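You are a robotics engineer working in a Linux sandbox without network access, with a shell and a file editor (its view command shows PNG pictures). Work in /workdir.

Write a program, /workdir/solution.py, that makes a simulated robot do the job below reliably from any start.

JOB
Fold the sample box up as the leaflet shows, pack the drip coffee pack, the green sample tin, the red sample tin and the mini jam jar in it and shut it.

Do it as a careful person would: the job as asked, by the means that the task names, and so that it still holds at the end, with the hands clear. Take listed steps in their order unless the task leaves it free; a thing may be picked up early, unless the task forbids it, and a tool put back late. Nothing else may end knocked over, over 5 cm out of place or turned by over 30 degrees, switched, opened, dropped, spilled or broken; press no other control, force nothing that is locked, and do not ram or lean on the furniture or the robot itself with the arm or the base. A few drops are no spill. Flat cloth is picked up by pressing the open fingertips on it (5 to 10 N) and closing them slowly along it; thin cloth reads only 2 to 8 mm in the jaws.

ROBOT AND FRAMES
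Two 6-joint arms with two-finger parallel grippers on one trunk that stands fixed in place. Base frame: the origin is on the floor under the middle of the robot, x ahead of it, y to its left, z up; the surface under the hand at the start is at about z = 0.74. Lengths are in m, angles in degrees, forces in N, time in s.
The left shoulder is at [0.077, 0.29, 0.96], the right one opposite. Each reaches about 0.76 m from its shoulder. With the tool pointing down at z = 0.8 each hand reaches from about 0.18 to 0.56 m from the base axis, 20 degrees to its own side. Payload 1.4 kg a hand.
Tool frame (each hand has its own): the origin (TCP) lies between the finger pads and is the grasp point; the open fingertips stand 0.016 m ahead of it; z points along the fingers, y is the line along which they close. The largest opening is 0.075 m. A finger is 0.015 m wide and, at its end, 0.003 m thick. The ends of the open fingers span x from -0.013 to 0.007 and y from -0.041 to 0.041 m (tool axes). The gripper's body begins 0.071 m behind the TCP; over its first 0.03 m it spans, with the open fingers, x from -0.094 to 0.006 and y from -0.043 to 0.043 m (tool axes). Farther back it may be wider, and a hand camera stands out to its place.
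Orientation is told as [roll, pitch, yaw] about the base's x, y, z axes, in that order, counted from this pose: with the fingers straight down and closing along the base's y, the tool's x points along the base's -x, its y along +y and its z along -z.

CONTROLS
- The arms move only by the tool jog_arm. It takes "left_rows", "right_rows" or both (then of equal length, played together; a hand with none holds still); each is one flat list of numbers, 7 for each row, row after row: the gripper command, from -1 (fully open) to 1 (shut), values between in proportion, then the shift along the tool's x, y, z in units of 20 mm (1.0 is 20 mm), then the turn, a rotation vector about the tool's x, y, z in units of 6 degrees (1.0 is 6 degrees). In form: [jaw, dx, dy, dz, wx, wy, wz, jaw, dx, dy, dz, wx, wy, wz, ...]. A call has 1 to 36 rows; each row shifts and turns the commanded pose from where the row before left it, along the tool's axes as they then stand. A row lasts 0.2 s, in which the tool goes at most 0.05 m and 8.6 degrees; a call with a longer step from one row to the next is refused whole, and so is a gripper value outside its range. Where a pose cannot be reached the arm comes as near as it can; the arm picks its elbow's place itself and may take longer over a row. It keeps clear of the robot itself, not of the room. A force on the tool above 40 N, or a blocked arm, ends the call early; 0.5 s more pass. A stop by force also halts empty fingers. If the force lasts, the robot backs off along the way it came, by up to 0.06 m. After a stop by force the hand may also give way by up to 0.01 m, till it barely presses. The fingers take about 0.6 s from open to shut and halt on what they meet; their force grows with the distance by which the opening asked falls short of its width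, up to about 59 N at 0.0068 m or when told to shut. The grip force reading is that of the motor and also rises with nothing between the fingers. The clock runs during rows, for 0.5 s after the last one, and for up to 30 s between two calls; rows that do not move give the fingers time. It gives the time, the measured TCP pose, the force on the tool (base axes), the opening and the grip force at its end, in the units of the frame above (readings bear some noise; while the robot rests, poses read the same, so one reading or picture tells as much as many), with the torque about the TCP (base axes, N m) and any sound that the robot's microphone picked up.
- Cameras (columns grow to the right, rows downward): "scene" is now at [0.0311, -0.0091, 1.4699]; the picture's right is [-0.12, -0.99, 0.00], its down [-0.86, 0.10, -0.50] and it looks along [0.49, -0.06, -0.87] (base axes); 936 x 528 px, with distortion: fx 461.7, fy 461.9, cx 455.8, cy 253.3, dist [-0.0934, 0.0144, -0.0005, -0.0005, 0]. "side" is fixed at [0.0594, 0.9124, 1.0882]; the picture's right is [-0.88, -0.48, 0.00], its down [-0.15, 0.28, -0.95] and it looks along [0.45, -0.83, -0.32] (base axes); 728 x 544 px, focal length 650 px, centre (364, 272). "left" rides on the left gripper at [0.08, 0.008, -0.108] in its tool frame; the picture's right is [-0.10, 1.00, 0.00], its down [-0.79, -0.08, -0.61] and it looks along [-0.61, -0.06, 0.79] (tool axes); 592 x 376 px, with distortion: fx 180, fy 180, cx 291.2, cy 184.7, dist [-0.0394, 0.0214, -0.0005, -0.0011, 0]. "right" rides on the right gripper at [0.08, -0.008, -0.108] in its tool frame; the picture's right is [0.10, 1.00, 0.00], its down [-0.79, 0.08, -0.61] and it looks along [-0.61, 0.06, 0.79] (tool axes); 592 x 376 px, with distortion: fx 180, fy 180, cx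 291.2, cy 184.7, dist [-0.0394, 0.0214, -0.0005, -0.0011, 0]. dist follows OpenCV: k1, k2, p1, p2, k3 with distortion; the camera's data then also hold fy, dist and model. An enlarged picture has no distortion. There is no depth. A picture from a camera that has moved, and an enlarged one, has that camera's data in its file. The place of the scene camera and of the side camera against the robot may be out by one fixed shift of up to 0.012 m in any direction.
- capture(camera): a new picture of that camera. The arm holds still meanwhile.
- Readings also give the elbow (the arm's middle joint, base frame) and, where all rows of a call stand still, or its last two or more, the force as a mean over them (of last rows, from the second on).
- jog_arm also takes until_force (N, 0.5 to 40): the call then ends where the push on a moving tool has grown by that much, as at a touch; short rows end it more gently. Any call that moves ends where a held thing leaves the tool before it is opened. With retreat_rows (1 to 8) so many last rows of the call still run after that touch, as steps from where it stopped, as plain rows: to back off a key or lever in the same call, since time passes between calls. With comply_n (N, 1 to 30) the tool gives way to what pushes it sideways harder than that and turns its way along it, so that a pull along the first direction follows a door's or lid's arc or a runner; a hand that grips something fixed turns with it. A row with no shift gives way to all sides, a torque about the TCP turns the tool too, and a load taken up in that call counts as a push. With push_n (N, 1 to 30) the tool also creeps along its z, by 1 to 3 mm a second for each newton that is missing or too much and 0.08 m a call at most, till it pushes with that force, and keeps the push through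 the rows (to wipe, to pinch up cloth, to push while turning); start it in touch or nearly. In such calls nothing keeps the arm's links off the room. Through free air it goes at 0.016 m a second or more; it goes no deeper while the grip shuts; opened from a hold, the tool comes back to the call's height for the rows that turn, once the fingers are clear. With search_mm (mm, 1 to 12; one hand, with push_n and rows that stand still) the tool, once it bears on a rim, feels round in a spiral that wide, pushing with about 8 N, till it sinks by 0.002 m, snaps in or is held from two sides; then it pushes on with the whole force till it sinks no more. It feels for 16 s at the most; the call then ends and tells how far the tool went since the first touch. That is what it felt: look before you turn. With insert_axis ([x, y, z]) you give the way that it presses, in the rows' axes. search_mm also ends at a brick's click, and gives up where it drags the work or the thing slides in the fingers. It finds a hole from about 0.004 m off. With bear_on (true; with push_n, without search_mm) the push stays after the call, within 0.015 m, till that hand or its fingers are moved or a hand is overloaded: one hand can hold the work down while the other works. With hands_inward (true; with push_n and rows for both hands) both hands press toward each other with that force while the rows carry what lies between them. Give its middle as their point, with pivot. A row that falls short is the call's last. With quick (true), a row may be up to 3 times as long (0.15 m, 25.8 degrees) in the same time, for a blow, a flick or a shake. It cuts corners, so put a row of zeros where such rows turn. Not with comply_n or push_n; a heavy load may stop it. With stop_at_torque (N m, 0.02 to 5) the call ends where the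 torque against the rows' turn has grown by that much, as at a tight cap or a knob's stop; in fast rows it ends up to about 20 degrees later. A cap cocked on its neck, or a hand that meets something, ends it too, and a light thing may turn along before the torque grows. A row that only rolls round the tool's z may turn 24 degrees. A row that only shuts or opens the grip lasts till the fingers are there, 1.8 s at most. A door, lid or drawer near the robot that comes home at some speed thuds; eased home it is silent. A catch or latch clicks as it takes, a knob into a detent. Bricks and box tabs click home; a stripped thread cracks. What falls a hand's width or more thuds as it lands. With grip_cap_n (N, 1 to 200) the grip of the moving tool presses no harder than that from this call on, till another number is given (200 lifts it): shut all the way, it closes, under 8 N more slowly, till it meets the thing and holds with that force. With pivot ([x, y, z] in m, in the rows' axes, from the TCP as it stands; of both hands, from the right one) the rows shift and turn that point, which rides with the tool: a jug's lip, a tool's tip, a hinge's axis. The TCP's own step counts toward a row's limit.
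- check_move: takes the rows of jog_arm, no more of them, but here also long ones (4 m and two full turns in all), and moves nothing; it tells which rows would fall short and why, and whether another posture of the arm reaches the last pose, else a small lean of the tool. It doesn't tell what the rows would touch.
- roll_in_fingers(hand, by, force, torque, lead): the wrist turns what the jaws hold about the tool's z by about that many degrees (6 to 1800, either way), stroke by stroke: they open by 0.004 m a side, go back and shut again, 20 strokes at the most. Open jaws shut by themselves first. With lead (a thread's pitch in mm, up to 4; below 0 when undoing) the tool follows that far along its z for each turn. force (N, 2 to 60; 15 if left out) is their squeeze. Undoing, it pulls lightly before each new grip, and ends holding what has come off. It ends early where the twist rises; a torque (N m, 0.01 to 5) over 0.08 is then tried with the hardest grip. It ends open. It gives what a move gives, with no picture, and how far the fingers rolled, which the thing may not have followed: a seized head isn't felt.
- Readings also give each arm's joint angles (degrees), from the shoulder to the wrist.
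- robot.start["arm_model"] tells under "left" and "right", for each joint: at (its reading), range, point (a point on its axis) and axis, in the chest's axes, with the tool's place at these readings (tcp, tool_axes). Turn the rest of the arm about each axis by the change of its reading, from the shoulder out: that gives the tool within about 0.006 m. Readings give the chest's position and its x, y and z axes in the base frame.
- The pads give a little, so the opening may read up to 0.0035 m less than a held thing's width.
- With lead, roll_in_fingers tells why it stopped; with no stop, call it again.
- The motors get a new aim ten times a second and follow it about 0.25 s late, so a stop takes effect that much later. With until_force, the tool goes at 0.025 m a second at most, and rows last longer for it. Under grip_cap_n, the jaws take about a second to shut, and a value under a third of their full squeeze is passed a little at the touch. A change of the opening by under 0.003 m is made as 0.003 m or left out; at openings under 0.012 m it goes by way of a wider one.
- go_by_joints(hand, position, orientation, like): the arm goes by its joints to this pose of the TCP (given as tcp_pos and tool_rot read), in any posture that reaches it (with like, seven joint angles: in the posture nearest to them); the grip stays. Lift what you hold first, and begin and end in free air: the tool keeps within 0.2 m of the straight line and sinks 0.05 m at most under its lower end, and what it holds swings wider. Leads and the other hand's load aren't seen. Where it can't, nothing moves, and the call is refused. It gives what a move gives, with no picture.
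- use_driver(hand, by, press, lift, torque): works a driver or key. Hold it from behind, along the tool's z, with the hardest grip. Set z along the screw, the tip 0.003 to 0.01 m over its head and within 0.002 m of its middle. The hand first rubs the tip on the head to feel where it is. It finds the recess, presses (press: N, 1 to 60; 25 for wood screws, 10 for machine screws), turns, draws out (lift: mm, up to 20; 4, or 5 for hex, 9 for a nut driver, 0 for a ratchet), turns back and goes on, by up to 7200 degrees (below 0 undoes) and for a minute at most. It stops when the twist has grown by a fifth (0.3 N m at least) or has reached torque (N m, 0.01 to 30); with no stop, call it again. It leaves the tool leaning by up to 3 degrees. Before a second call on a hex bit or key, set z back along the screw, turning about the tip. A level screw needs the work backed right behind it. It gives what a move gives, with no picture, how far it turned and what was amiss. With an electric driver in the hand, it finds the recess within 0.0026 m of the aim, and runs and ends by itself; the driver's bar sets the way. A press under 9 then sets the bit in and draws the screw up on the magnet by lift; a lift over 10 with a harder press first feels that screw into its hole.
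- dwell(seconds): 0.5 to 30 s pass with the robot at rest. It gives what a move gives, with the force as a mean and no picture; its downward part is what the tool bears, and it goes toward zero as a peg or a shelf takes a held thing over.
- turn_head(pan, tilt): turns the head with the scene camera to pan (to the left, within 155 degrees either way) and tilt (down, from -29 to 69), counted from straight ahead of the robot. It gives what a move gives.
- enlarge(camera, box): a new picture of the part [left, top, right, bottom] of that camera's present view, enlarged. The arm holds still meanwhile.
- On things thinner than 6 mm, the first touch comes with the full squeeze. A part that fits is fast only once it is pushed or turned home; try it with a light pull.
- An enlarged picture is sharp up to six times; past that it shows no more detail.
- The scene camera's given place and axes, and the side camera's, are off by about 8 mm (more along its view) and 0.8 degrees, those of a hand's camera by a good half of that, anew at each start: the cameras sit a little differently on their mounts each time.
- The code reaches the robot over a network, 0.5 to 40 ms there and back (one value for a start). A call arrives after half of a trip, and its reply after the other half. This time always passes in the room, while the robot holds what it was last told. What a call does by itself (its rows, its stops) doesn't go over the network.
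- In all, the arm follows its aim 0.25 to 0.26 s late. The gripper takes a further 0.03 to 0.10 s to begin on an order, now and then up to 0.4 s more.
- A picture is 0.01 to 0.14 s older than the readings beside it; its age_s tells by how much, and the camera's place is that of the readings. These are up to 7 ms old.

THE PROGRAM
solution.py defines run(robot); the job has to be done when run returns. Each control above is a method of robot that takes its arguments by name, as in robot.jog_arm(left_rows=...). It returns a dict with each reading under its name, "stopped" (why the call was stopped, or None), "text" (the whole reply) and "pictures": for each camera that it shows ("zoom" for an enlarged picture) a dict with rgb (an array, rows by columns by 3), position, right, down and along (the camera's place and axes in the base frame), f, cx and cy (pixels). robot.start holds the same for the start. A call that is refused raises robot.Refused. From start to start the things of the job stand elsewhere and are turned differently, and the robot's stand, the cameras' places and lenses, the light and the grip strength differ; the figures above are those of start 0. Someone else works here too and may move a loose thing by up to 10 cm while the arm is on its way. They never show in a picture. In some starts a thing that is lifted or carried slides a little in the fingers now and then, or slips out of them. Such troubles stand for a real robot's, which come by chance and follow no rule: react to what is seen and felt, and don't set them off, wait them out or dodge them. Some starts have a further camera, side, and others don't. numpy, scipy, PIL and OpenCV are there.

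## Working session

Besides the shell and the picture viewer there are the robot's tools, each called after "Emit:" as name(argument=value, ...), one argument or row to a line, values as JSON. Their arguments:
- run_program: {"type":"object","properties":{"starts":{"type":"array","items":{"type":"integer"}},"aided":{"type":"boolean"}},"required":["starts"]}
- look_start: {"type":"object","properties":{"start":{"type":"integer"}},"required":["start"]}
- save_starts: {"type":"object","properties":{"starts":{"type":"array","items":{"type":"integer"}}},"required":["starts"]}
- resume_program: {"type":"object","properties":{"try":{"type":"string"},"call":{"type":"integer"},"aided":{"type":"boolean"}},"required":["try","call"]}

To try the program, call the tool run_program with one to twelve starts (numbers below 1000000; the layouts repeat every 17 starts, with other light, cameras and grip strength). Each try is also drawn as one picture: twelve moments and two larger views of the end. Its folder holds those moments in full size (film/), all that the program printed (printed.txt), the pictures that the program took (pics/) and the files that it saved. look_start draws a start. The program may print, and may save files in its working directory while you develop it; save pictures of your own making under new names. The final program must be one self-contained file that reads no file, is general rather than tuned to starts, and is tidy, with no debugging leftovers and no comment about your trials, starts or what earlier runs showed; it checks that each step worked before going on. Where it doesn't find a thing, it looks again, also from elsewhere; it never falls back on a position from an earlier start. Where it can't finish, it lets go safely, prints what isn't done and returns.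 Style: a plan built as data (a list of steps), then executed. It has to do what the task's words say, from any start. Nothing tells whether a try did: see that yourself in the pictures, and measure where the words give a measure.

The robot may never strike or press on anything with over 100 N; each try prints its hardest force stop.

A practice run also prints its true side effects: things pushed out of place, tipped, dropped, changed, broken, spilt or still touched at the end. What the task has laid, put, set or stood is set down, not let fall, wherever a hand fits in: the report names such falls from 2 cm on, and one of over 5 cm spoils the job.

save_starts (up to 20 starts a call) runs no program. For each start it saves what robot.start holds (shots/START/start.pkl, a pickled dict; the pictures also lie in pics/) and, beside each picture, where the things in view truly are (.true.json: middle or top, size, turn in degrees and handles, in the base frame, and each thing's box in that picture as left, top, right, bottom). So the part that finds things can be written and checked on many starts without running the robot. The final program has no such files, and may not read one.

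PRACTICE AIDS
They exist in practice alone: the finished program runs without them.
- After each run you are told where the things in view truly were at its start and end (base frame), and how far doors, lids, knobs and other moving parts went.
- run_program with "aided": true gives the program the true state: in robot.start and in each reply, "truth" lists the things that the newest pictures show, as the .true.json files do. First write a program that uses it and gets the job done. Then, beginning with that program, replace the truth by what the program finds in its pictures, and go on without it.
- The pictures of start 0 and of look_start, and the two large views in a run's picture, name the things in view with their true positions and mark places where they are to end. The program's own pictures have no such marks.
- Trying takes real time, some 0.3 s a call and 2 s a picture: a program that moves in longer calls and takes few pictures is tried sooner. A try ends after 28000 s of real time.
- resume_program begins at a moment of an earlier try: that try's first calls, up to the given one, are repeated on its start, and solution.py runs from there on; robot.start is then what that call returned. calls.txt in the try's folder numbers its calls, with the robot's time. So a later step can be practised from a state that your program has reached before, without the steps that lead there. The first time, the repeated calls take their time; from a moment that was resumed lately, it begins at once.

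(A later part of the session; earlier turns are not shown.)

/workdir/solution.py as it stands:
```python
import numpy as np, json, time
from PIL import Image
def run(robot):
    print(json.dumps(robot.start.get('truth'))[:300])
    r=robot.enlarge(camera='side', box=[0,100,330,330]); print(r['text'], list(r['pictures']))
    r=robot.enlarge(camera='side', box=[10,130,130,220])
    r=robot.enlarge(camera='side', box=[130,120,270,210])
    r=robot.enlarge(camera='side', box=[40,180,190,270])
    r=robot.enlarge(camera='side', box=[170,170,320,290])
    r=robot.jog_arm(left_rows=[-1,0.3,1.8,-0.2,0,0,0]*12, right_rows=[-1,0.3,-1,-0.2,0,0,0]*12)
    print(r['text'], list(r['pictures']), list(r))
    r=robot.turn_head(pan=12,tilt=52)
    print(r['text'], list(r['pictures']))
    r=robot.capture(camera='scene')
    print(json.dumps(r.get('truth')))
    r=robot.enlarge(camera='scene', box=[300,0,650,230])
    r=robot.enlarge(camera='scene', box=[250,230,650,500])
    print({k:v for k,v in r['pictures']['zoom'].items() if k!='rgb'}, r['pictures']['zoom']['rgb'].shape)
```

View /workdir/runs/002_start0/pics/009_zoom.png

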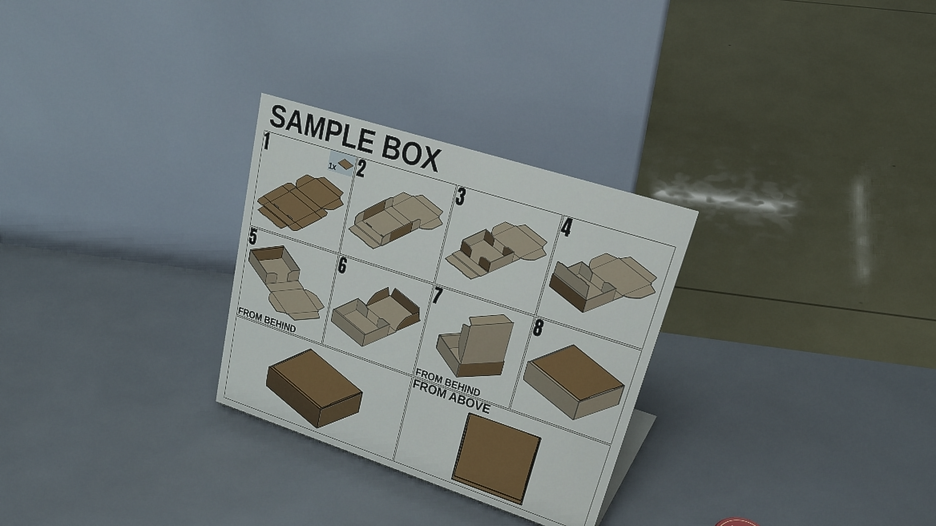

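View /workdir/runs/002_start0/pics/010_zoom.png

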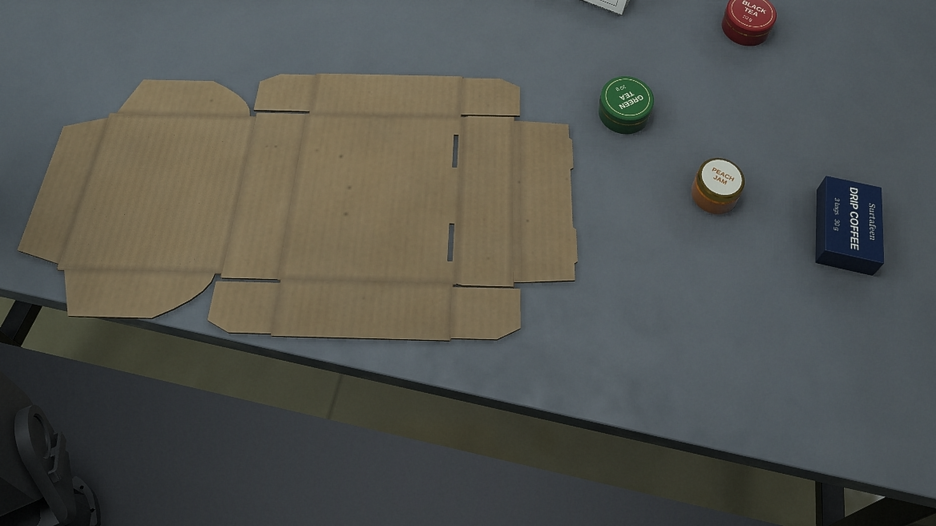

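View /workdir/runs/002_start0/pics/002_zoom.png

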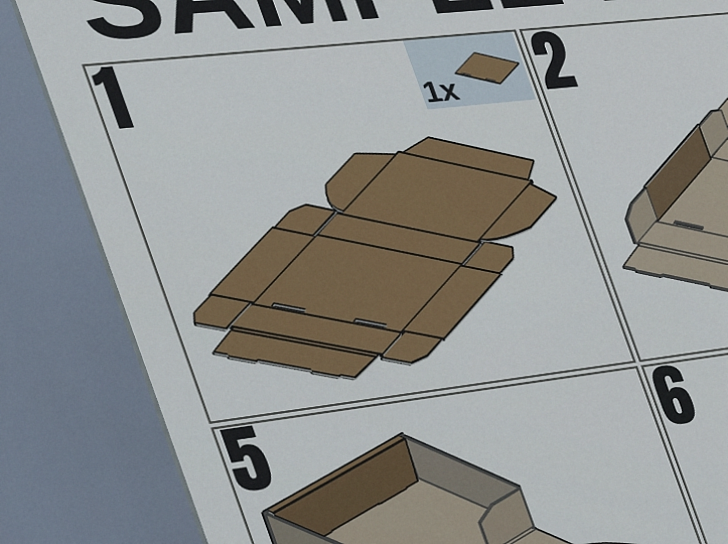

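View /workdir/runs/002_start0/pics/003_zoom.png

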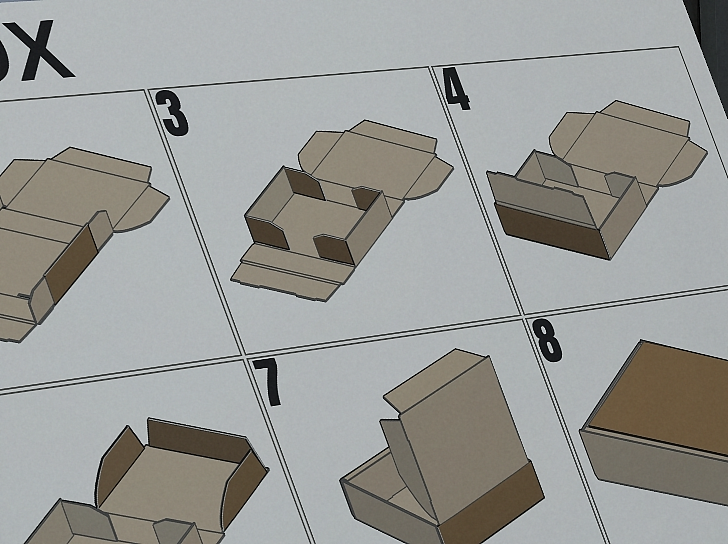

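View /workdir/runs/002_start0/pics/004_zoom.png

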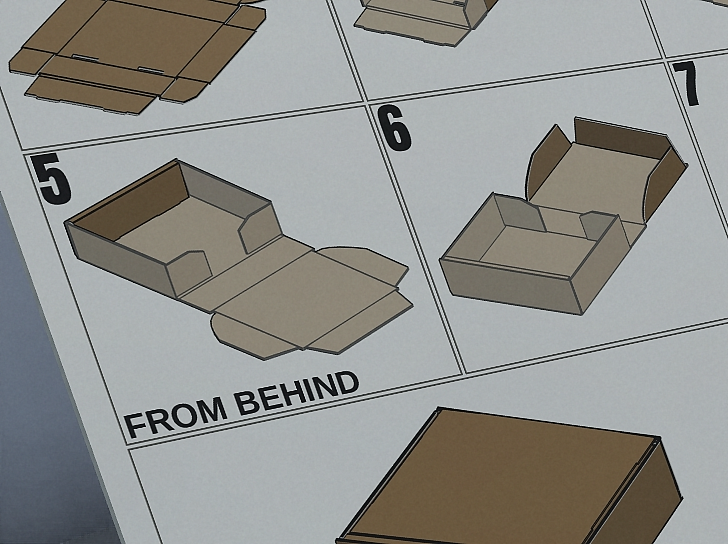

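View /workdir/runs/002_start0/pics/005_zoom.png

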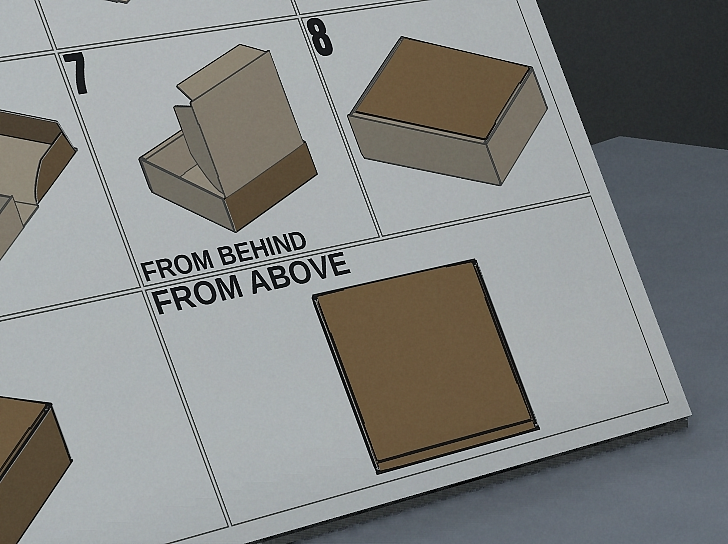

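View /workdir/runs/002_start0/film.png

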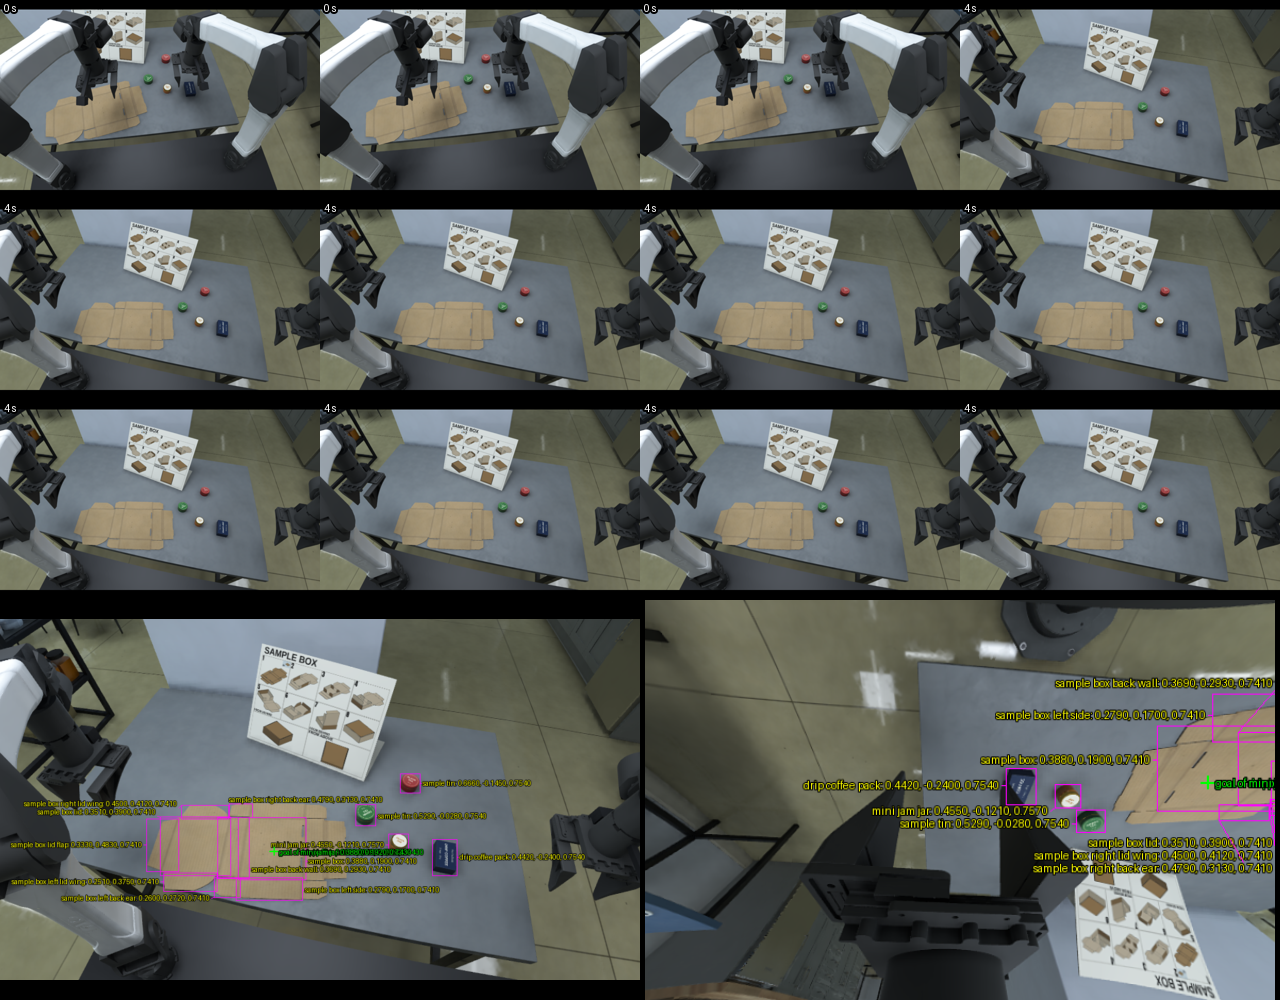

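```bash
cd /workdir; mkdir -p dev; cat > dev/geom0.py <<'E'
import json,numpy as np,collections
acc=collections.defaultdict(list)
for i in range(17):
    d={}
    for c in ['scene','left','right','side']:
        for x in json.load(open(f'shots/{i}/pics/000_{c}.true.json'))['things']: d[x['name']]=x
    b=d['sample box']; c=np.array(b['centre'][:2]); 
    a=np.radians(b['yaw'])
    R=np.array([[np.cos(a),-np.sin(a)],[np.sin(a),np.cos(a)]])
    for n,x in d.items():
        if 'pivot' in x:
            row=list(R.T@(np.array(x['pivot'][:2])-c))+list(R.T@(np.array(x['centre'][:2])-c))
            if 'handles' in x: row+=list(R.T@(np.array(x['handles'][0][:2])-c))
            acc[n].append(row)
np.set_printoptions(precision=1,suppress=True)
for n,v in acc.items(): print(n,len(v),np.mean(v,0)*1000)
E
python3 dev/geom0.py; python3 -c "
import importlib
for m in ['mujoco','numba','matplotlib','torch','sklearn','skimage','trimesh']:
    try: importlib.import_module(m); print(m,'ok')
    except Exception as e: print(m,'no')
"; which gcc g++ cc; python3 --version
cat > dev/lib0.py <<'E'
import numpy as np, json, time, pickle
from scipy.spatial.transform import Rotation as Rot
np.set_printoptions(precision=4,suppress=True,linewidth=200)
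R0=np.diag([-1.,1,-1])
def rpy(r,p,y): return Rot.from_euler('xyz',[r,p,y],degrees=True).as_matrix()@R0
def torpy(R): return Rot.from_matrix(R@R0.T).as_euler('xyz',degrees=True)
class Bot:
    def __init__(s,robot):
        s.r=robot; s.last=robot.start
        s.cmd={h:s.meas(h) for h in ('left','right')}
        s.jaw={h:1-2*min(s.last[h+'_opening'],0.075)/0.075 for h in ('left','right')}
    def meas(s,h): return np.array(s.last[h+'_tcp_pos']),rpy(*s.last[h+'_tool_rot'])
    def rows(s,h,wps,step=0.02,turn=6):
        p,R=s.cmd[h]; out=[]; jaw=s.jaw[h]
        for w in wps:
            p1=np.array(w[0],float) if w[0] is not None else p; R1=w[1] if w[1] is not None else R
            j1=w[2] if len(w)>2 and w[2] is not None else jaw
            rv=Rot.from_matrix(R.T@R1).as_rotvec()
            n=max(1,int(np.ceil(max(np.linalg.norm(p1-p)/step,np.degrees(np.linalg.norm(rv))/turn))))
            if len(w)>3: n=max(n,w[3])
            d=(p1-p)/n
            for k in range(n):
                out.append([float(np.clip(j1,-1,1))]+list(R.T@d/0.02)+list(np.degrees(rv/n)/6))
                R=R@Rot.from_rotvec(rv/n).as_matrix()
            p=p1;R=R1;jaw=j1
        s.cmd[h]=(p,R); s.jaw[h]=jaw
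        return out
    def go(s,left=None,right=None,step=0.03,turn=8,**kw):
        rows={h:s.rows(h,w,step,turn) for h,w in (('left',left),('right',right)) if w}
        n=max(len(v) for v in rows.values())
        for h,v in rows.items(): v+= [[v[-1][0],0,0,0,0,0,0]]*(n-len(v))
        for i in range(0,n,36):
            s.last=s.r.jog_arm(**{h+'_rows':[float(x) for r in v[i:i+36] for x in r] for h,v in rows.items()},**kw)
            odd={k:v for k,v in s.last.items() if ('reach' in k or 'sound' in k or 'heard' in k or k=='stopped') and v}
            if odd: print('   !!',odd)
            if s.last['stopped'] or any('reach' in k for k in odd):
                for h in rows: s.cmd[h]=s.meas(h)
                break
        return s.last
    def rep(s,h,tag=''):
        p,R=s.meas(h); pc,Rc=s.cmd[h]
        print(tag,h,'p',p,'err',np.round((p-pc)*1000,1),'rot err',np.round(np.degrees(Rot.from_matrix(R@Rc.T).as_rotvec()),1),'F',s.last[h+'_wrist_force'],'open',s.last[h+'_opening'],s.last[h+'_grasp_force'])
    def zoom(s,cam,pt,half):
        c=s.r.start['pictures'][cam] if cam not in getattr(s,'cams',{}) else s.cams[cam]
        d=np.array(pt)-c['position']; z=d@c['along']
        u=c['cx']+c['f']*(d@c['right'])/z; v=c['cy']+c['f']*(d@c['down'])/z
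        H,W=c['rgb'].shape[:2]; hw=c['f']*half/z; hh=hw*H/W
        u=np.clip(u,hw,W-hw); v=np.clip(v,hh,H-hh)
        s.pic=s.r.enlarge(camera=cam,box=[int(u-hw),int(v-hh),int(u+hw),int(v+hh)])
        return s.pic
E
cat dev/lib0.py - > solution.py <<'E'
def run(robot):
    b=Bot(robot)
    P=np.array([0.30,0.45,0.90])
    # side camera direction to the hand
    d=P-robot.start['pictures']['side']['position']; a=np.degrees(np.arctan2(d[1],d[0]))
    print(a)
    for yaw,jaw in ((a+90,-1),(a+90,1),(a,1),(a,-1)):
        b.go(left=[(P,rpy(0,0,yaw),jaw),(None,None,jaw,4)]); b.rep('left'); print(b.last['left_joint angles'],b.last['left_tool_rot'])
        b.zoom('side',P+[0,0,0.05],0.13)
        b.zoom('side',P+[0,0,0.01],0.05)
    robot.capture(camera='left')
    robot.enlarge(camera='left',box=[150,100,450,290])
    b.go(left=[(None,None,1,5)])
    robot.capture(camera='left')
    robot.enlarge(camera='left',box=[150,100,450,290])
    for k in range(4):
        b.go(left=[(None,None,1,1)]); b.rep('left','still')
    for k in range(6):
        b.go(left=[(b.cmd['left'][0]+[0,0,-0.002],None)]); b.rep('left','down')
    for k in range(6):
        b.go(left=[(b.cmd['left'][0]+[0,0,0.002],None)]); b.rep('left','up')
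    for k in range(6):
        b.go(left=[(b.cmd['left'][0]+[0.002,0,0],None)]); b.rep('left','fwd')
    for k in range(6):
        b.go(left=[(b.cmd['left'][0]+[-0.002,0,0],None)]); b.rep('left','back')
E
```

```text
sample box left side 17 [ -86.3    0.1 -111.3    0.2]
sample box left front ear 17 [-112.2  -75.5 -111.4 -104.9 -101.5 -127.5]
sample box front wall 17 [   0.1  -79.    -0.  -104.4]
sample box wall top 16 [   0.  -129.    -0.1 -132.7]
sample box left back ear 17 [-111.8   75.9 -111.1  104.  -100.9  125.5]
sample box inner wall 15 [  -0.1 -135.9   -0.2 -160.6   -0.3 -177.3]
sample box back wall 17 [  0.4  79.1   0.5 104.3]
sample box right side 15 [ 86.7  -0.3 111.9  -0.4]
sample box right front ear 11 [ 112.2  -76.   111.2 -105.5  107.1 -128. ]
sample box left lid wing 8 [ -81.3  203.8 -100.4  206.9 -115.2  218.7]
sample box lid 6 [  0.2 129.3   0.5 203.4]
sample box right back ear 10 [112.5  75.7 111.7 103.8 107.4 125. ]
sample box lid flap 2 [ -0.6 277.6  -0.8 298.1  -0.7 311.3]
sample box right lid wing 1 [ 81.8 203.8 100.7 206.9 116.3 218.7]
mujoco ok
numba no
matplotlib no
torch no
sklearn no
skimage no
trimesh no
Python 3.13.15which: no gcc in (/usr/local/sbin:/usr/local/bin:/usr/sbin:/usr/bin:/sbin:/bin)
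which: no g++ in (/usr/local/sbin:/usr/local/bin:/usr/sbin:/usr/bin:/sbin:/bin)
which: no cc in (/usr/local/sbin:/usr/local/bin:/usr/sbin:/usr/bin:/sbin:/bin)
```

Emit:
run_program(
  starts=[1],
)

```text
start 1: the program ran to its end; ended at 33 s after 45 calls; force stops 0; side effects: none; picture: runs/003_start1/film.png
truly, at the start (base frame, m): sample box middle [0.365, 0.077, 0.741], turned 9.0 degrees; drip coffee pack middle [0.269, -0.268, 0.754], turned -153.0 degrees; sample box inside top [0.365, 0.079, 0.743], turned 9.0 degrees; sample tin middle [0.543, -0.178, 0.754], turned -13.0 degrees; sample tin middle [0.379, -0.226, 0.754], turned 1.0 degrees; mini jam jar middle [0.284, -0.163, 0.757], turned 156.0 degrees; sample box left side middle [0.255, 0.06, 0.741], turned to 0.0 degrees (shut 90.0, open 0.0); sample box inner wall middle [0.389, -0.082, 0.741], turned to 0.0 degrees (shut 90.0, open 0.0); sample box left front ear middle [0.271, -0.044, 0.741], turned to -0.0 degrees (shut 90.0, open 0.0); sample box left back ear middle [0.239, 0.163, 0.741], turned to 0.0 degrees (shut 90.0, open 0.0); sample box wall top middle [0.385, -0.054, 0.741], turned to -0.0 degrees (shut 90.0, open 0.0); sample box front wall middle [0.381, -0.026, 0.741], turned to -0.0 degrees (shut 90.0, open 0.0); sample box back wall middle [0.349, 0.18, 0.741], turned to -0.0 degrees (shut 90.0, open 0.0); sample box left lid wing middle [0.234, 0.266, 0.741], turned to 0.0 degrees (shut 90.0, open 0.0); sample box right side middle [0.475, 0.094, 0.741], turned to 0.0 degrees (shut 90.0, open 0.0); sample box lid middle [0.334, 0.278, 0.741], turned to 0.0 degrees (shut 90.0, open 0.0)
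truly, at the end (base frame, m): sample box middle [0.365, 0.077, 0.741], turned 9.0 degrees; drip coffee pack middle [0.269, -0.268, 0.754], turned -153.0 degrees; sample box inside top [0.365, 0.079, 0.743], turned 9.0 degrees; sample tin middle [0.543, -0.178, 0.754], turned -13.0 degrees; sample tin middle [0.379, -0.226, 0.754], turned 1.0 degrees; mini jam jar middle [0.284, -0.163, 0.757], turned 156.0 degrees; sample box lid flap middle [0.32, 0.371, 0.741], turned to 0.0 degrees (shut 90.0, open 0.0); sample box lid middle [0.334, 0.278, 0.741], turned to 0.0 degrees (shut 90.0, open 0.0); sample box left lid wing middle [0.234, 0.266, 0.741], turned to 0.0 degrees (shut 90.0, open 0.0); sample box right lid wing middle [0.434, 0.297, 0.741], turned to 0.0 degrees (shut 90.0, open 0.0); sample box inner wall middle [0.389, -0.082, 0.741], turned to 0.0 degrees (shut 90.0, open 0.0); sample box wall top middle [0.385, -0.054, 0.741], turned to -0.0 degrees (shut 90.0, open 0.0); sample box left front ear middle [0.271, -0.044, 0.741], turned to -0.0 degrees (shut 90.0, open 0.0); sample box front wall middle [0.381, -0.026, 0.741], turned to -0.0 degrees (shut 90.0, open 0.0); sample box back wall middle [0.349, 0.18, 0.741], turned to -0.0 degrees (shut 90.0, open 0.0); sample box left back ear middle [0.239, 0.163, 0.741], turned to 0.0 degrees (shut 90.0, open 0.0)
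truly, parts that move: sample box left side turns from 90 (shut) to 0 (open) degrees: 0 at the start, 0 to 0 on the way, 0 at the end; sample box inner wall turns from 90 (shut) to 0 (open) degrees: 0 at the start, 0 to 0 on the way, 0 at the end; sample box left front ear turns from 90 (shut) to 0 (open) degrees: -0 at the start, -0 to -0 on the way, -0 at the end; sample box left back ear turns from 90 (shut) to 0 (open) degrees: 0 at the start, 0 to 0 on the way, 0 at the end; sample box wall top turns from 90 (shut) to 0 (open) degrees: -0 at the start, -0 to -0 on the way, -0 at the end; sample box front wall turns from 90 (shut) to 0 (open) degrees: -0 at the start, -0 to -0 on the way, -0 at the end; sample box back wall turns from 90 (shut) to 0 (open) degrees: -0 at the start, -0 to -0 on the way, -0 at the end; sample box left lid wing turns from 90 (shut) to 0 (open) degrees: 0 at the start, 0 to 0 on the way, 0 at the end
 38.5
down left p [0.2994 0.4517 0.8952] err [-0.6  1.7  1.2] rot err [ 0.1 -0.3  0.4] F [2.6, 1.8, 1.3] open 0.0 38.6
down left p [0.3002 0.4513 0.8932] err [0.2 1.3 1.2] rot err [ 0.1 -0.3  0.4] F [0.3, -1.2, 0.2] open 0.0 38.4
down left p [0.3005 0.4515 0.8918] err [0.5 1.5 1.8] rot err [ 0.1 -0.4  0.3] F [2.0, 1.0, 1.1] open 0.0 38.9
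down left p [0.3009 0.4519 0.8898] err [0.9 1.9 1.8] rot err [ 0.1 -0.3  0.3] F [-0.6, -1.1, 0.4] open 0.0 38.7
up left p [0.2998 0.451  0.8893] err [-0.2  1.  -0.7] rot err [-0.1 -0.1  0.3] F [-0.3, -1.3, -0.3] open 0.0 38.6
up left p [0.2988 0.4508 0.8898] err [-1.2  0.8 -2.2] rot err [-0.3  0.   0.4] F [-0.8, 0.3, -1.4] open 0.0 38.0
up left p [0.3001 0.4505 0.8918] err [ 0.1  0.5 -2.2] rot err [-0.2  0.   0.2] F [1.6, 1.4, -0.1] open 0.0 38.3
up left p [0.2993 0.4501 0.8925] err [-0.7  0.1 -3.5] rot err [-0.4  0.2  0.2] F [-2.2, -1.9, -0.7] open 0.0 38.7
up left p [0.2994 0.4501 0.8946] err [-0.6  0.1 -3.4] rot err [-0.4  0.2  0.3] F [0.3, 0.6, -1.2] open 0.0 38.0
up left p [0.2988 0.4505 0.8966] err [-1.2  0.5 -3.4] rot err [-0.4  0.2  0.4] F [-1.2, -1.0, -1.0] open 0.0 38.2
fwd left p [0.3001 0.4508 0.8976] err [-1.9  0.8 -2.4] rot err [-0.3  0.   0.4] F [-1.2, -1.7, -0.5] open 0.0 37.7
fwd left p [0.3026 0.4511 0.8991] err [-1.4  1.1 -0.9] rot err [-0.1 -0.2  0.3] F [-1.1, -1.0, 1.1] open 0.0 38.4
fwd left p [0.3046 0.4513 0.8995] err [-1.4  1.3 -0.5] rot err [-0.  -0.3  0.3] F [-3.6, -3.3, -1.0] open 0.0 38.4
fwd left p [0.3062 0.4518 0.8995] err [-1.8  1.8 -0.5] rot err [-0.  -0.3  0.3] F [-1.5, -0.4, -0.8] open 0.0 38.2
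fwd left p [0.3082 0.4511 0.8995] err [-1.8  1.1 -0.5] rot err [-0.  -0.3  0.3] F [-1.9, -1.2, -0.4] open 0.0 38.5
fwd left p [0.3112 0.4515 0.8996] err [-0.8  1.5 -0.4] rot err [-0.  -0.3  0.3] F [-1.4, -0.8, -0.9] open 0.0 38.2
back left p [0.3106 0.4521 0.8998] err [ 0.6  2.1 -0.2] rot err [ 0.1 -0.3  0.4] F [0.5, 0.4, 0.3] open 0.0 38.3
back left p [0.3089 0.4509 0.8986] err [ 0.9  0.9 -1.4] rot err [-0.1 -0.1  0.5] F [0.7, 0.8, -0.2] open 0.0 38.2
back left p [0.3067 0.4506 0.8987] err [ 0.7  0.6 -1.3] rot err [-0.1 -0.1  0.4] F [3.0, 0.7, -0.3] open 0.0 37.9
back left p [0.3052 0.4507 0.8992] err [ 1.2  0.7 -0.8] rot err [-0.1 -0.1  0.4] F [0.4, 1.3, 0.4] open 0.0 38.5
back left p [0.3026 0.4508 0.8992] err [ 0.6  0.8 -0.8] rot err [-0.2  0.   0.4] F [1.5, 0.2, 0.1] open 0.0 38.2
back left p [0.3004 0.4515 0.8984] err [ 0.4  1.5 -1.6] rot err [-0.3  0.   0.4] F [1.2, 0.4, 0.1] open 0.0 38.3
```

```bash
cd /workdir; head -16 runs/003_start1/printed.txt; ls runs/003_start1/pics | grep png; cat > dev/mont.py <<'E'
import sys
from PIL import Image, ImageDraw
# usage: mont.py out cols width files...
out,cols,w=sys.argv[1],int(sys.argv[2]),int(sys.argv[3]); fs=sys.argv[4:]
ims=[Image.open(f).convert('RGB') for f in fs]
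ims=[im.resize((w,int(im.height*w/im.width)),Image.LANCZOS) for im in ims]
h=max(im.height for im in ims)
W=Image.new('RGB',(w*cols,h*((len(ims)+cols-1)//cols)))
for j,(im,f) in enumerate(zip(ims,fs)):
    ImageDraw.Draw(im).text((3,3),f.split('/')[-1][:-4],fill=(255,255,0))
    W.paste(im,((j%cols)*w,(j//cols)*h))
W.save(out)
E
python3 dev/mont.py m.png 4 480 $(ls runs/003_start1/pics/*zoom.png | head -8); python3 -c "import mujoco; print(mujoco.__version__)"
```

```text
86.37865411520843
   !! {'left hand out of reach, approached as far as the arm can': 'row 20 (row 20: joint 6 at its end (1 is at the shoulder); short by 0.013 m and 6.0 degrees)'}
 left p [0.2931 0.3841 0.9171] err [0. 0. 0.] rot err [0. 0. 0.] F [-1.9, -1.2, -0.5] open 0.075 0.1
[-29.1, -8.2, 0.0, 126.6, 62.1, 89.9, 117.2] [0.5, -0.1, 146.3]
   !! {'left hand out of reach, approached as far as the arm can': 'row 1 (row 1: joint 6 at its end (1 is at the shoulder); short by 0.014 m and 7.0 degrees)'}
 left p [0.2935 0.3882 0.9173] err [0. 0. 0.] rot err [0. 0. 0.] F [0.1, -0.5, -0.2] open 0.0 42.3
[-29.9, -8.2, 0.0, 126.6, 61.7, 89.8, 117.4] [0.2, 0.2, 147.3]
 left p [0.2985 0.4493 0.9007] err [-1.5 -0.7  0.7] rot err [-0.1  0.1  0.4] F [-2.0, -1.3, -0.5] open 0.0 42.6
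[-38.8, 10.8, 0.0, 111.1, 58.3, 90.0, 48.1] [0.1, 0.1, 86.8]
 left p [0.2988 0.4506 0.9002] err [-1.2  0.6  0.2] rot err [-0.2 -0.1  0.5] F [-0.5, -1.5, -0.9] open 0.0749 0.1
[-39.0, 11.0, 0.0, 111.0, 58.1, 89.8, 47.9] [-0.1, 0.2, 86.9]
still left p [0.2988 0.4506 0.9002] err [-1.2  0.6  0.2] rot err [-0.2 -0.1  0.5] F [-1.4, -1.5, -0.2] open 0.0 38.2
still left p [0.2988 0.4507 0.9002] err [-1.2  0.7  0.2] rot err [-0.2 -0.1  0.5] F [0.0, -1.0, 0.2] open 0.0 37.8
still left p [0.2988 0.4507 0.9002] err [-1.2  0.7  0.2] rot err [-0.2 -0.1  0.5] F [0.1, 0.1, 0.1] open 0.0 38.0
still left p [0.2988 0.4507 0.9002] err [-1.2  0.7  0.2] rot err [-0.2 -0.1  0.5] F [0.0, -0.1, -1.0] open 0.0 38.0
down left p [0.2998 0.4516 0.8994] err [-0.2  1.6  1.4] rot err [-0.  -0.2  0.5] F [1.4, 0.2, 0.6] open 0.0 38.2
000_left.png
000_right.png
000_scene.png
000_side.png
002_zoom.png
003_zoom.png
006_zoom.png
007_zoom.png
009_zoom.png
010_zoom.png
012_zoom.png
013_zoom.png
015_left.png
016_zoom.png
018_left.png
019_zoom.png
3.10.0
```

View /workdir/m.png

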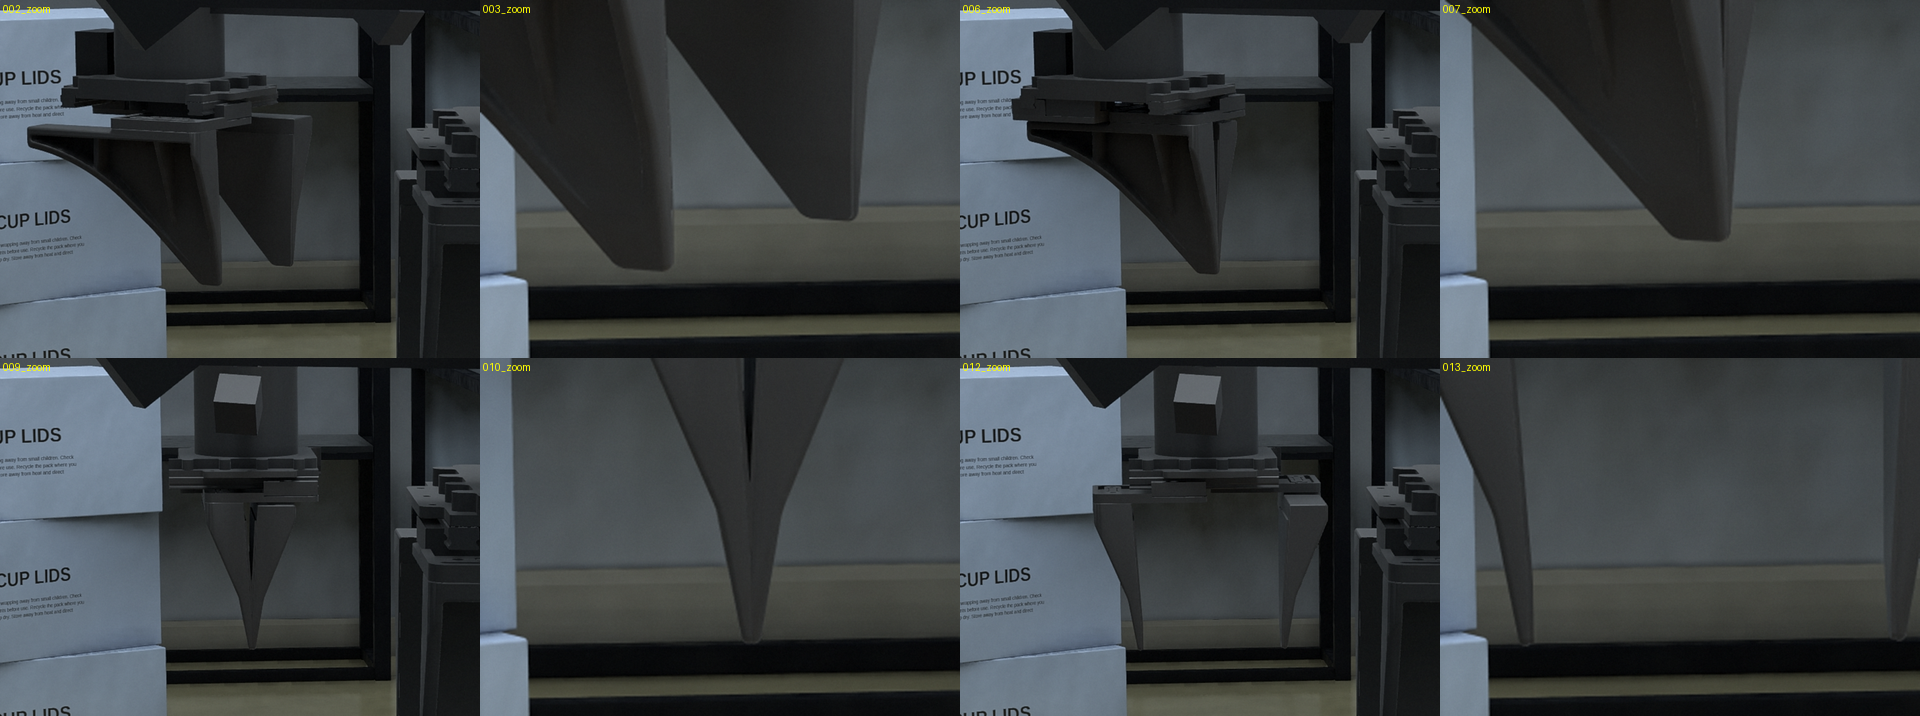

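```bash
cd /workdir; cat >> dev/lib0.py <<'E'
def rotm(ax,deg): return Rot.from_rotvec(np.radians(deg)*np.array(ax,float)/np.linalg.norm(ax)).as_matrix()
class Arm:
    def __init__(s,start,h):
        m=start['arm_model'][h]; k=[0,1,3,4,5,6]
        s.at=np.array(m['at'])[k]; s.lim=np.array(m['range'])[k]
        s.pt=np.array(m['point'])[k]+start['chest position']; s.ax=np.array(m['axis'])[k]; s.ax/=np.linalg.norm(s.ax,axis=1)[:,None]
        s.p0=np.array(m['tcp'])+start['chest position']; s.R0=Rot.from_matrix(np.array(m['tool_axes']).T).as_matrix()
    def fk(s,q,full=False):
        R=np.eye(3); t=np.zeros(3); P=[];A=[]
        Q=Rot.from_rotvec(np.radians(q-s.at)[:,None]*s.ax).as_matrix()
        for i in range(6):
            P.append(R@s.pt[i]+t); A.append(R@s.ax[i])
            t=t+R@(s.pt[i]-Q[i]@s.pt[i]); R=R@Q[i]
        p=R@s.p0+t
        return (p,R@s.R0,np.array(P),np.array(A)) if full else (p,R@s.R0)
    def ik(s,p,R,q=None,it=60):
        q=np.array(s.at if q is None else q,float)
        for _ in range(it):
            p1,R1,P,A=s.fk(q,True)
            e=np.r_[p-p1,0.2*Rot.from_matrix(R@R1.T).as_rotvec()]
            if np.linalg.norm(e)<1e-4: break
            J=np.r_[np.cross(A,p1-P).T,0.2*A.T]
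            dq=np.degrees(np.linalg.solve(J.T@J+1e-4*np.eye(6),J.T@e))
            q=np.clip(q+dq*min(1,25/np.abs(dq).max()),s.lim[:,0],s.lim[:,1])
        return q,np.linalg.norm(e)
def tr(r):
    return {t['name'].replace('sample box ',''):t for t in r.get('truth',[])}
SH={'left side':'L','right side':'R','left front ear':'LFe','right front ear':'RFe','left back ear':'LBe','right back ear':'RBe','front wall':'F','wall top':'T','inner wall':'I','back wall':'B','lid':'Lid','lid flap':'Fl','left lid wing':'LW','right lid wing':'RW'}
def st(r):
    t=tr(r); b=t.get('sample box')
    return (f"box {b['centre']} y{b['yaw']} t{b['tilt']} " if b else '')+' '.join(f"{v}={t[k]['now']:.0f}" for k,v in SH.items() if k in t)
E
cat dev/lib0.py - > solution.py <<'E'
def run(robot):
    b=Bot(robot); print(st(robot.start))
    P=np.array([0.30,0.45,0.90])
    d=P-robot.start['pictures']['side']['position']; a=np.degrees(np.arctan2(d[1],d[0]))
    b.go(left=[(P,rpy(0,0,a-90),1),(None,None,1,4)]); b.rep('left'); print(b.last['left_tool_rot'])
    b.zoom('side',P+[0,0,0.07],0.18)
    b.zoom('side',P+[0,0,0.03],0.09)
    t=tr(robot.start)['sample box']; c=np.array(t['centre']); c[2]=0.74; Rb=rotm([0,0,1],t['yaw'])
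    W=lambda x,y,z: c+Rb@np.array([x,y,z])
    # right hand holds the base
    Rr=Rb@rpy(0,0,0); Rr=rotm([1,0,0],25)@Rr
    tip=np.array([0,0,0.016])
    b.go(right=[(W(0.04,-0.05,0.08),Rr,1)])
    b.go(right=[(W(0.04,-0.05,0.02)-Rr@tip,Rr,1)]); b.rep('right')
    for z in (0.01,0.005,0.0,-0.005,-0.01,-0.015):
        b.go(right=[(W(0.04,-0.05,z)-Rr@tip,Rr,1),(None,None,None,3)]); b.rep('right',z)
    # left hand at far wall
    Rl=Rb@rotm([0,1,0],10)@rpy(0,0,-90)
    ft=np.array([0,0.0375,0.016])
    print(Rl@ft)
    def at(x,y,z): return W(x,y,z)-Rl@ft
    b.go(left=[(at(0.15,0.04,0.1),Rl,-1),(at(0.15,0.04,0.02),Rl,-1)]); b.rep('left'); print(b.last['left_joint angles'])
    for z in (0.01,0.005,0.0,-0.005,-0.01):
        b.go(left=[(at(0.15,0.04,z),Rl),(None,None,None,3)]); b.rep('left',z)
    robot.capture(camera='left'); robot.capture(camera='scene')
    b.zoom('side',W(0.13,0.04,0.01),0.08)
    for x,z in [(0.14,-0.005),(0.135,-0.005),(0.13,-0.005),(0.125,-0.005),(0.125,0),(0.125,0.005),(0.124,0.01),(0.122,0.02),(0.116,0.03),(0.105,0.04),(0.09,0.045),(0.07,0.045),(0.09,0.045),(0.11,0.045),(0.13,0.045),(0.15,0.045)]:
        b.go(left=[(at(x,0.04,z),Rl),(None,None,None,3)],step=0.005); b.rep('left',(x,z)); print('     ',st(b.last))
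        if z in(0.005,0.02,0.04): b.zoom('side',W(0.13,0.04,0.01),0.08)
E
```

```text
(no output)
```

Emit:
run_program(
  starts=[12],
  aided=true,
)

```text
start 12: the program ran to its end; ended at 35 s after 39 calls; force stops 0; side effects: sb box is still touched; picture: runs/004_start12/film.png
truly, at the start (base frame, m): sample box middle [0.353, 0.104, 0.741], turned 1.0 degrees; drip coffee pack middle [0.291, -0.306, 0.754], turned -16.0 degrees; sample box inside top [0.353, 0.105, 0.743], turned 1.0 degrees; sample tin middle [0.35, -0.15, 0.754], turned 6.0 degrees; sample tin middle [0.428, -0.322, 0.754], turned -27.0 degrees; mini jam jar middle [0.236, -0.138, 0.757], turned -81.0 degrees; sample box left front ear middle [0.244, -0.004, 0.741], turned to -0.0 degrees (shut 90.0, open 0.0); sample box left side middle [0.242, 0.101, 0.741], turned to 0.0 degrees (shut 90.0, open 0.0); sample box front wall middle [0.356, -0.001, 0.741], turned to -0.0 degrees (shut 90.0, open 0.0); sample box wall top middle [0.356, -0.029, 0.741], turned to -0.0 degrees (shut 90.0, open 0.0); sample box inner wall middle [0.357, -0.057, 0.741], turned to -0.0 degrees (shut 90.0, open 0.0); sample box left back ear middle [0.24, 0.205, 0.741], turned to 0.0 degrees (shut 90.0, open 0.0); sample box back wall middle [0.351, 0.208, 0.741], turned to -0.0 degrees (shut 90.0, open 0.0); sample box right front ear middle [0.467, 0.001, 0.741], turned to -0.0 degrees (shut 90.0, open 0.0); sample box right side middle [0.465, 0.106, 0.741], turned to 0.0 degrees (shut 90.0, open 0.0); sample box right back ear middle [0.463, 0.21, 0.741], turned to 0.0 degrees (shut 90.0, open 0.0)
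truly, at the end (base frame, m): sample box middle [0.354, 0.105, 0.741], turned 1.0 degrees; drip coffee pack middle [0.291, -0.306, 0.754], turned -16.0 degrees; sample box inside top [0.354, 0.107, 0.743], turned 1.0 degrees; sample tin middle [0.35, -0.15, 0.754], turned 6.0 degrees; sample tin middle [0.428, -0.322, 0.754], turned -27.0 degrees; mini jam jar middle [0.236, -0.138, 0.757], turned -81.0 degrees; sample box front wall middle [0.356, 0.001, 0.741], turned to 0.0 degrees (shut 90.0, open 0.0); sample box right front ear middle [0.468, 0.003, 0.742], turned to 0.0 degrees (shut 90.0, open 0.0); sample box wall top middle [0.357, -0.028, 0.742], turned to -0.0 degrees (shut 90.0, open 0.0); sample box right side middle [0.466, 0.108, 0.742], turned to 0.0 degrees (shut 90.0, open 0.0); sample box inner wall middle [0.358, -0.055, 0.742], turned to -0.0 degrees (shut 90.0, open 0.0); sample box right back ear middle [0.463, 0.211, 0.742], turned to -0.0 degrees (shut 90.0, open 0.0); sample box left front ear middle [0.245, -0.002, 0.742], turned to 0.0 degrees (shut 90.0, open 0.0); sample box left side middle [0.242, 0.103, 0.742], turned to 0.0 degrees (shut 90.0, open 0.0); sample box back wall middle [0.352, 0.209, 0.741], turned to -0.0 degrees (shut 90.0, open 0.0); sample box right lid wing middle [0.451, 0.314, 0.741], turned to 0.0 degrees (shut 90.0, open 0.0)
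truly, parts that move: sample box left front ear turns from 90 (shut) to 0 (open) degrees: -0 at the start, -0 to -0 on the way, 0 at the end; sample box left side turns from 90 (shut) to 0 (open) degrees: 0 at the start, 0 to 0 on the way, 0 at the end; sample box front wall turns from 90 (shut) to 0 (open) degrees: -0 at the start, -0 to -0 on the way, 0 at the end; sample box wall top turns from 90 (shut) to 0 (open) degrees: -0 at the start, -0 to -0 on the way, -0 at the end; sample box inner wall turns from 90 (shut) to 0 (open) degrees: -0 at the start, -0 to -0 on the way, -0 at the end; sample box left back ear turns from 90 (shut) to 0 (open) degrees: 0 at the start, 0 to 0 on the way, 0 at the end; sample box back wall turns from 90 (shut) to 0 (open) degrees: -0 at the start, -0 to -0 on the way, -0 at the end; sample box right front ear turns from 90 (shut) to 0 (open) degrees: -0 at the start, -0 to -0 on the way, 0 at the end
0 I=-0 B=-0 RW=0
   !! {'left hand out of reach, approached as far as the arm can': 'row 1 (row 1: the arm would meet the other arm; short by 0.005 m and 0.0 degrees)'}
(0.105, 0.04) left p [0.4662 0.1499 0.8492] err [0. 0. 0.] rot err [0. 0. 0.] F [5.2, -2.8, 0.6] open 0.075 0.1
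      box [0.354, 0.105, 0.741] y1.0 t0 L=0 R=0 LFe=0 RFe=0 RBe=-0 F=0 T=-0 I=-0 B=-0 RW=0
   !! {'left hand out of reach, approached as far as the arm can': 'row 1 (row 1: the arm would meet the other arm; short by 0.005 m and 0.0 degrees)'}
(0.09, 0.045) left p [0.4662 0.15   0.8486] err [0. 0. 0.] rot err [0. 0. 0.] F [1.3, -0.8, 0.4] open 0.075 0.1
      box [0.354, 0.105, 0.741] y1.0 t0 L=0 R=0 LFe=0 RFe=0 RBe=-0 F=0 T=-0 I=-0 B=-0 RW=0
   !! {'left hand out of reach, approached as far as the arm can': 'row 1 (row 1: the arm would meet the other arm; short by 0.005 m and 0.0 degrees)'}
(0.07, 0.045) left p [0.4662 0.15   0.8486] err [0. 0. 0.] rot err [0. 0. 0.] F [0.5, 0.2, 0.3] open 0.075 0.2
      box [0.354, 0.105, 0.741] y1.0 t0 L=0 R=0 LFe=0 RFe=0 RBe=-0 F=0 T=-0 I=-0 B=-0 RW=0
   !! {'left hand out of reach, approached as far as the arm can': 'row 1 (row 1: the arm would meet the other arm; short by 0.004 m and 0.0 degrees)'}
(0.09, 0.045) left p [0.4662 0.15   0.8486] err [0. 0. 0.] rot err [0. 0. 0.] F [0.8, -0.4, 0.9] open 0.075 0.2
      box [0.354, 0.105, 0.741] y1.0 t0 L=0 R=0 LFe=0 RFe=0 RBe=-0 F=0 T=-0 I=-0 B=-0 RW=0
   !! {'left hand out of reach, approached as far as the arm can': 'row 1 (row 1: the arm would meet the other arm; short by 0.004 m and 0.0 degrees)'}
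(0.11, 0.045) left p [0.4661 0.1499 0.8486] err [0. 0. 0.] rot err [0. 0. 0.] F [0.5, -0.5, 0.0] open 0.075 0.1
      box [0.354, 0.105, 0.741] y1.0 t0 L=0 R=0 LFe=0 RFe=0 RBe=-0 F=0 T=-0 I=-0 B=-0 RW=0
   !! {'left hand out of reach, approached as far as the arm can': 'row 1 (row 1: the arm would meet the other arm; short by 0.005 m and 0.0 degrees)'}
(0.13, 0.045) left p [0.4661 0.1499 0.8485] err [0. 0. 0.] rot err [0. 0. 0.] F [0.1, 0.1, 0.3] open 0.075 0.0
      box [0.354, 0.105, 0.741] y1.0 t0 L=0 R=0 LFe=0 RFe=0 RBe=-0 F=0 T=-0 I=-0 B=-0 RW=0
   !! {'left hand out of reach, approached as far as the arm can': 'row 1 (row 1: the arm would meet the other arm; short by 0.005 m and 0.0 degrees)'}
(0.15, 0.045) left p [0.4661 0.1499 0.8485] err [0. 0. 0.] rot err [0. 0. 0.] F [1.8, -0.1, 0.9] open 0.075 0.1
      box [0.354, 0.105, 0.741] y1.0 t0 L=0 R=0 LFe=0 RFe=0 RBe=-0 F=0 T=-0 I=-0 B=-0 RW=0
```

```bash
cd /workdir; head -22 runs/004_start12/printed.txt | cut -c1-220; python3 dev/mont.py m.png 2 728 runs/004_start12/pics/002_zoom.png runs/004_start12/pics/003_zoom.png runs/004_start12/pics/0*_scene.png
```

```text
box [0.353, 0.104, 0.741] y1.0 t0 L=0 R=0 LFe=-0 RFe=-0 LBe=0 RBe=0 F=-0 T=-0 I=-0 B=-0
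 left p [0.2967 0.4512 0.9004] err [-3.3  1.2  0.4] rot err [0.1 0.1 0.2] F [-0.5, -0.7, -0.3] open 0.0 44.9
[0.1, 0.1, -2.8]
 right p [0.3952 0.0473 0.7776] err [ 1.3 -0.6  3.1] rot err [-0.1 -0.5  0.1] F [0.9, 0.5, 0.8] open 0.0 41.1
0.01 right p [0.3954 0.0478 0.7668] err [ 1.5 -0.1  2.3] rot err [-0.1 -0.5  0.1] F [-0.4, 0.9, 0.1] open 0.0 40.6
0.005 right p [0.3953 0.0481 0.7629] err [1.4 0.2 3.4] rot err [-0.1 -0.5  0.1] F [0.1, 0.2, 0.0] open 0.0 40.1
0.0 right p [0.3955 0.0482 0.7622] err [1.6 0.3 7.7] rot err [ 0.1 -0.4  0.1] F [0.3, 0.0, 2.4] open 0.0 40.1
-0.005 right p [0.3953 0.0484 0.7618] err [ 1.4  0.5 12.3] rot err [ 0.3 -0.3  0.1] F [-2.5, -2.3, 3.8] open 0.0 40.6
-0.01 right p [0.3954 0.0498 0.7614] err [ 1.5  1.9 16.9] rot err [0.8 0.  0.2] F [-2.4, -1.9, 6.3] open 0.0 40.6
-0.015 right p [0.3951 0.0506 0.7611] err [ 1.2  2.7 21.6] rot err [1.1 0.2 0.3] F [-1.9, -2.3, 8.0] open 0.0 40.4
[ 0.0341  0.0006 -0.0223]
   !! {'left hand out of reach, approached as far as the arm can': 'row 12 (row 12: the arm would meet the other arm; short by 0.005 m and 1.0 degrees)'}
 left p [0.4667 0.1515 0.8649] err [0. 0. 0.] rot err [0. 0. 0.] F [-7.5, 4.9, -1.1] open 0.075 0.0
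[23.6, 54.5, 0.0, 51.7, 82.3, 85.8, -64.0]
   !! {'left hand out of reach, approached as far as the arm can': 'row 1 (row 1: the arm would meet the other arm; short by 0.007 m and 0.0 degrees)'}
0.01 left p [0.4671 0.1499 0.8511] err [0. 0. 0.] rot err [0. 0. 0.] F [-0.4, -1.0, 0.6] open 0.075 0.1
   !! {'left hand out of reach, approached as far as the arm can': 'row 1 (row 1: the arm would meet the other arm; short by 0.026 m and 1.0 degrees)'}
0.005 left p [0.4671 0.1499 0.8512] err [0. 0. 0.] rot err [0. 0. 0.] F [1.0, -0.3, 0.1] open 0.075 0.1
   !! {'left hand out of reach, approached as far as the arm can': 'row 1 (row 1: the arm would meet the other arm; short by 0.03 m and 1.0 degrees)'}
0.0 left p [0.4671 0.1499 0.8512] err [0. 0. 0.] rot err [0. 0. 0.] F [-0.2, -0.8, 0.7] open 0.075 0.1
   !! {'left hand out of reach, approached as far as the arm can': 'row 1 (row 1: the arm would meet the other arm; short by 0.025 m and 0.0 degrees)'}
-0.005 left p [0.467  0.1499 0.8512] err [0. 0. 0.] rot err [0. 0. 0.] F [0.1, -0.5, 0.9] open 0.075 0.0
```

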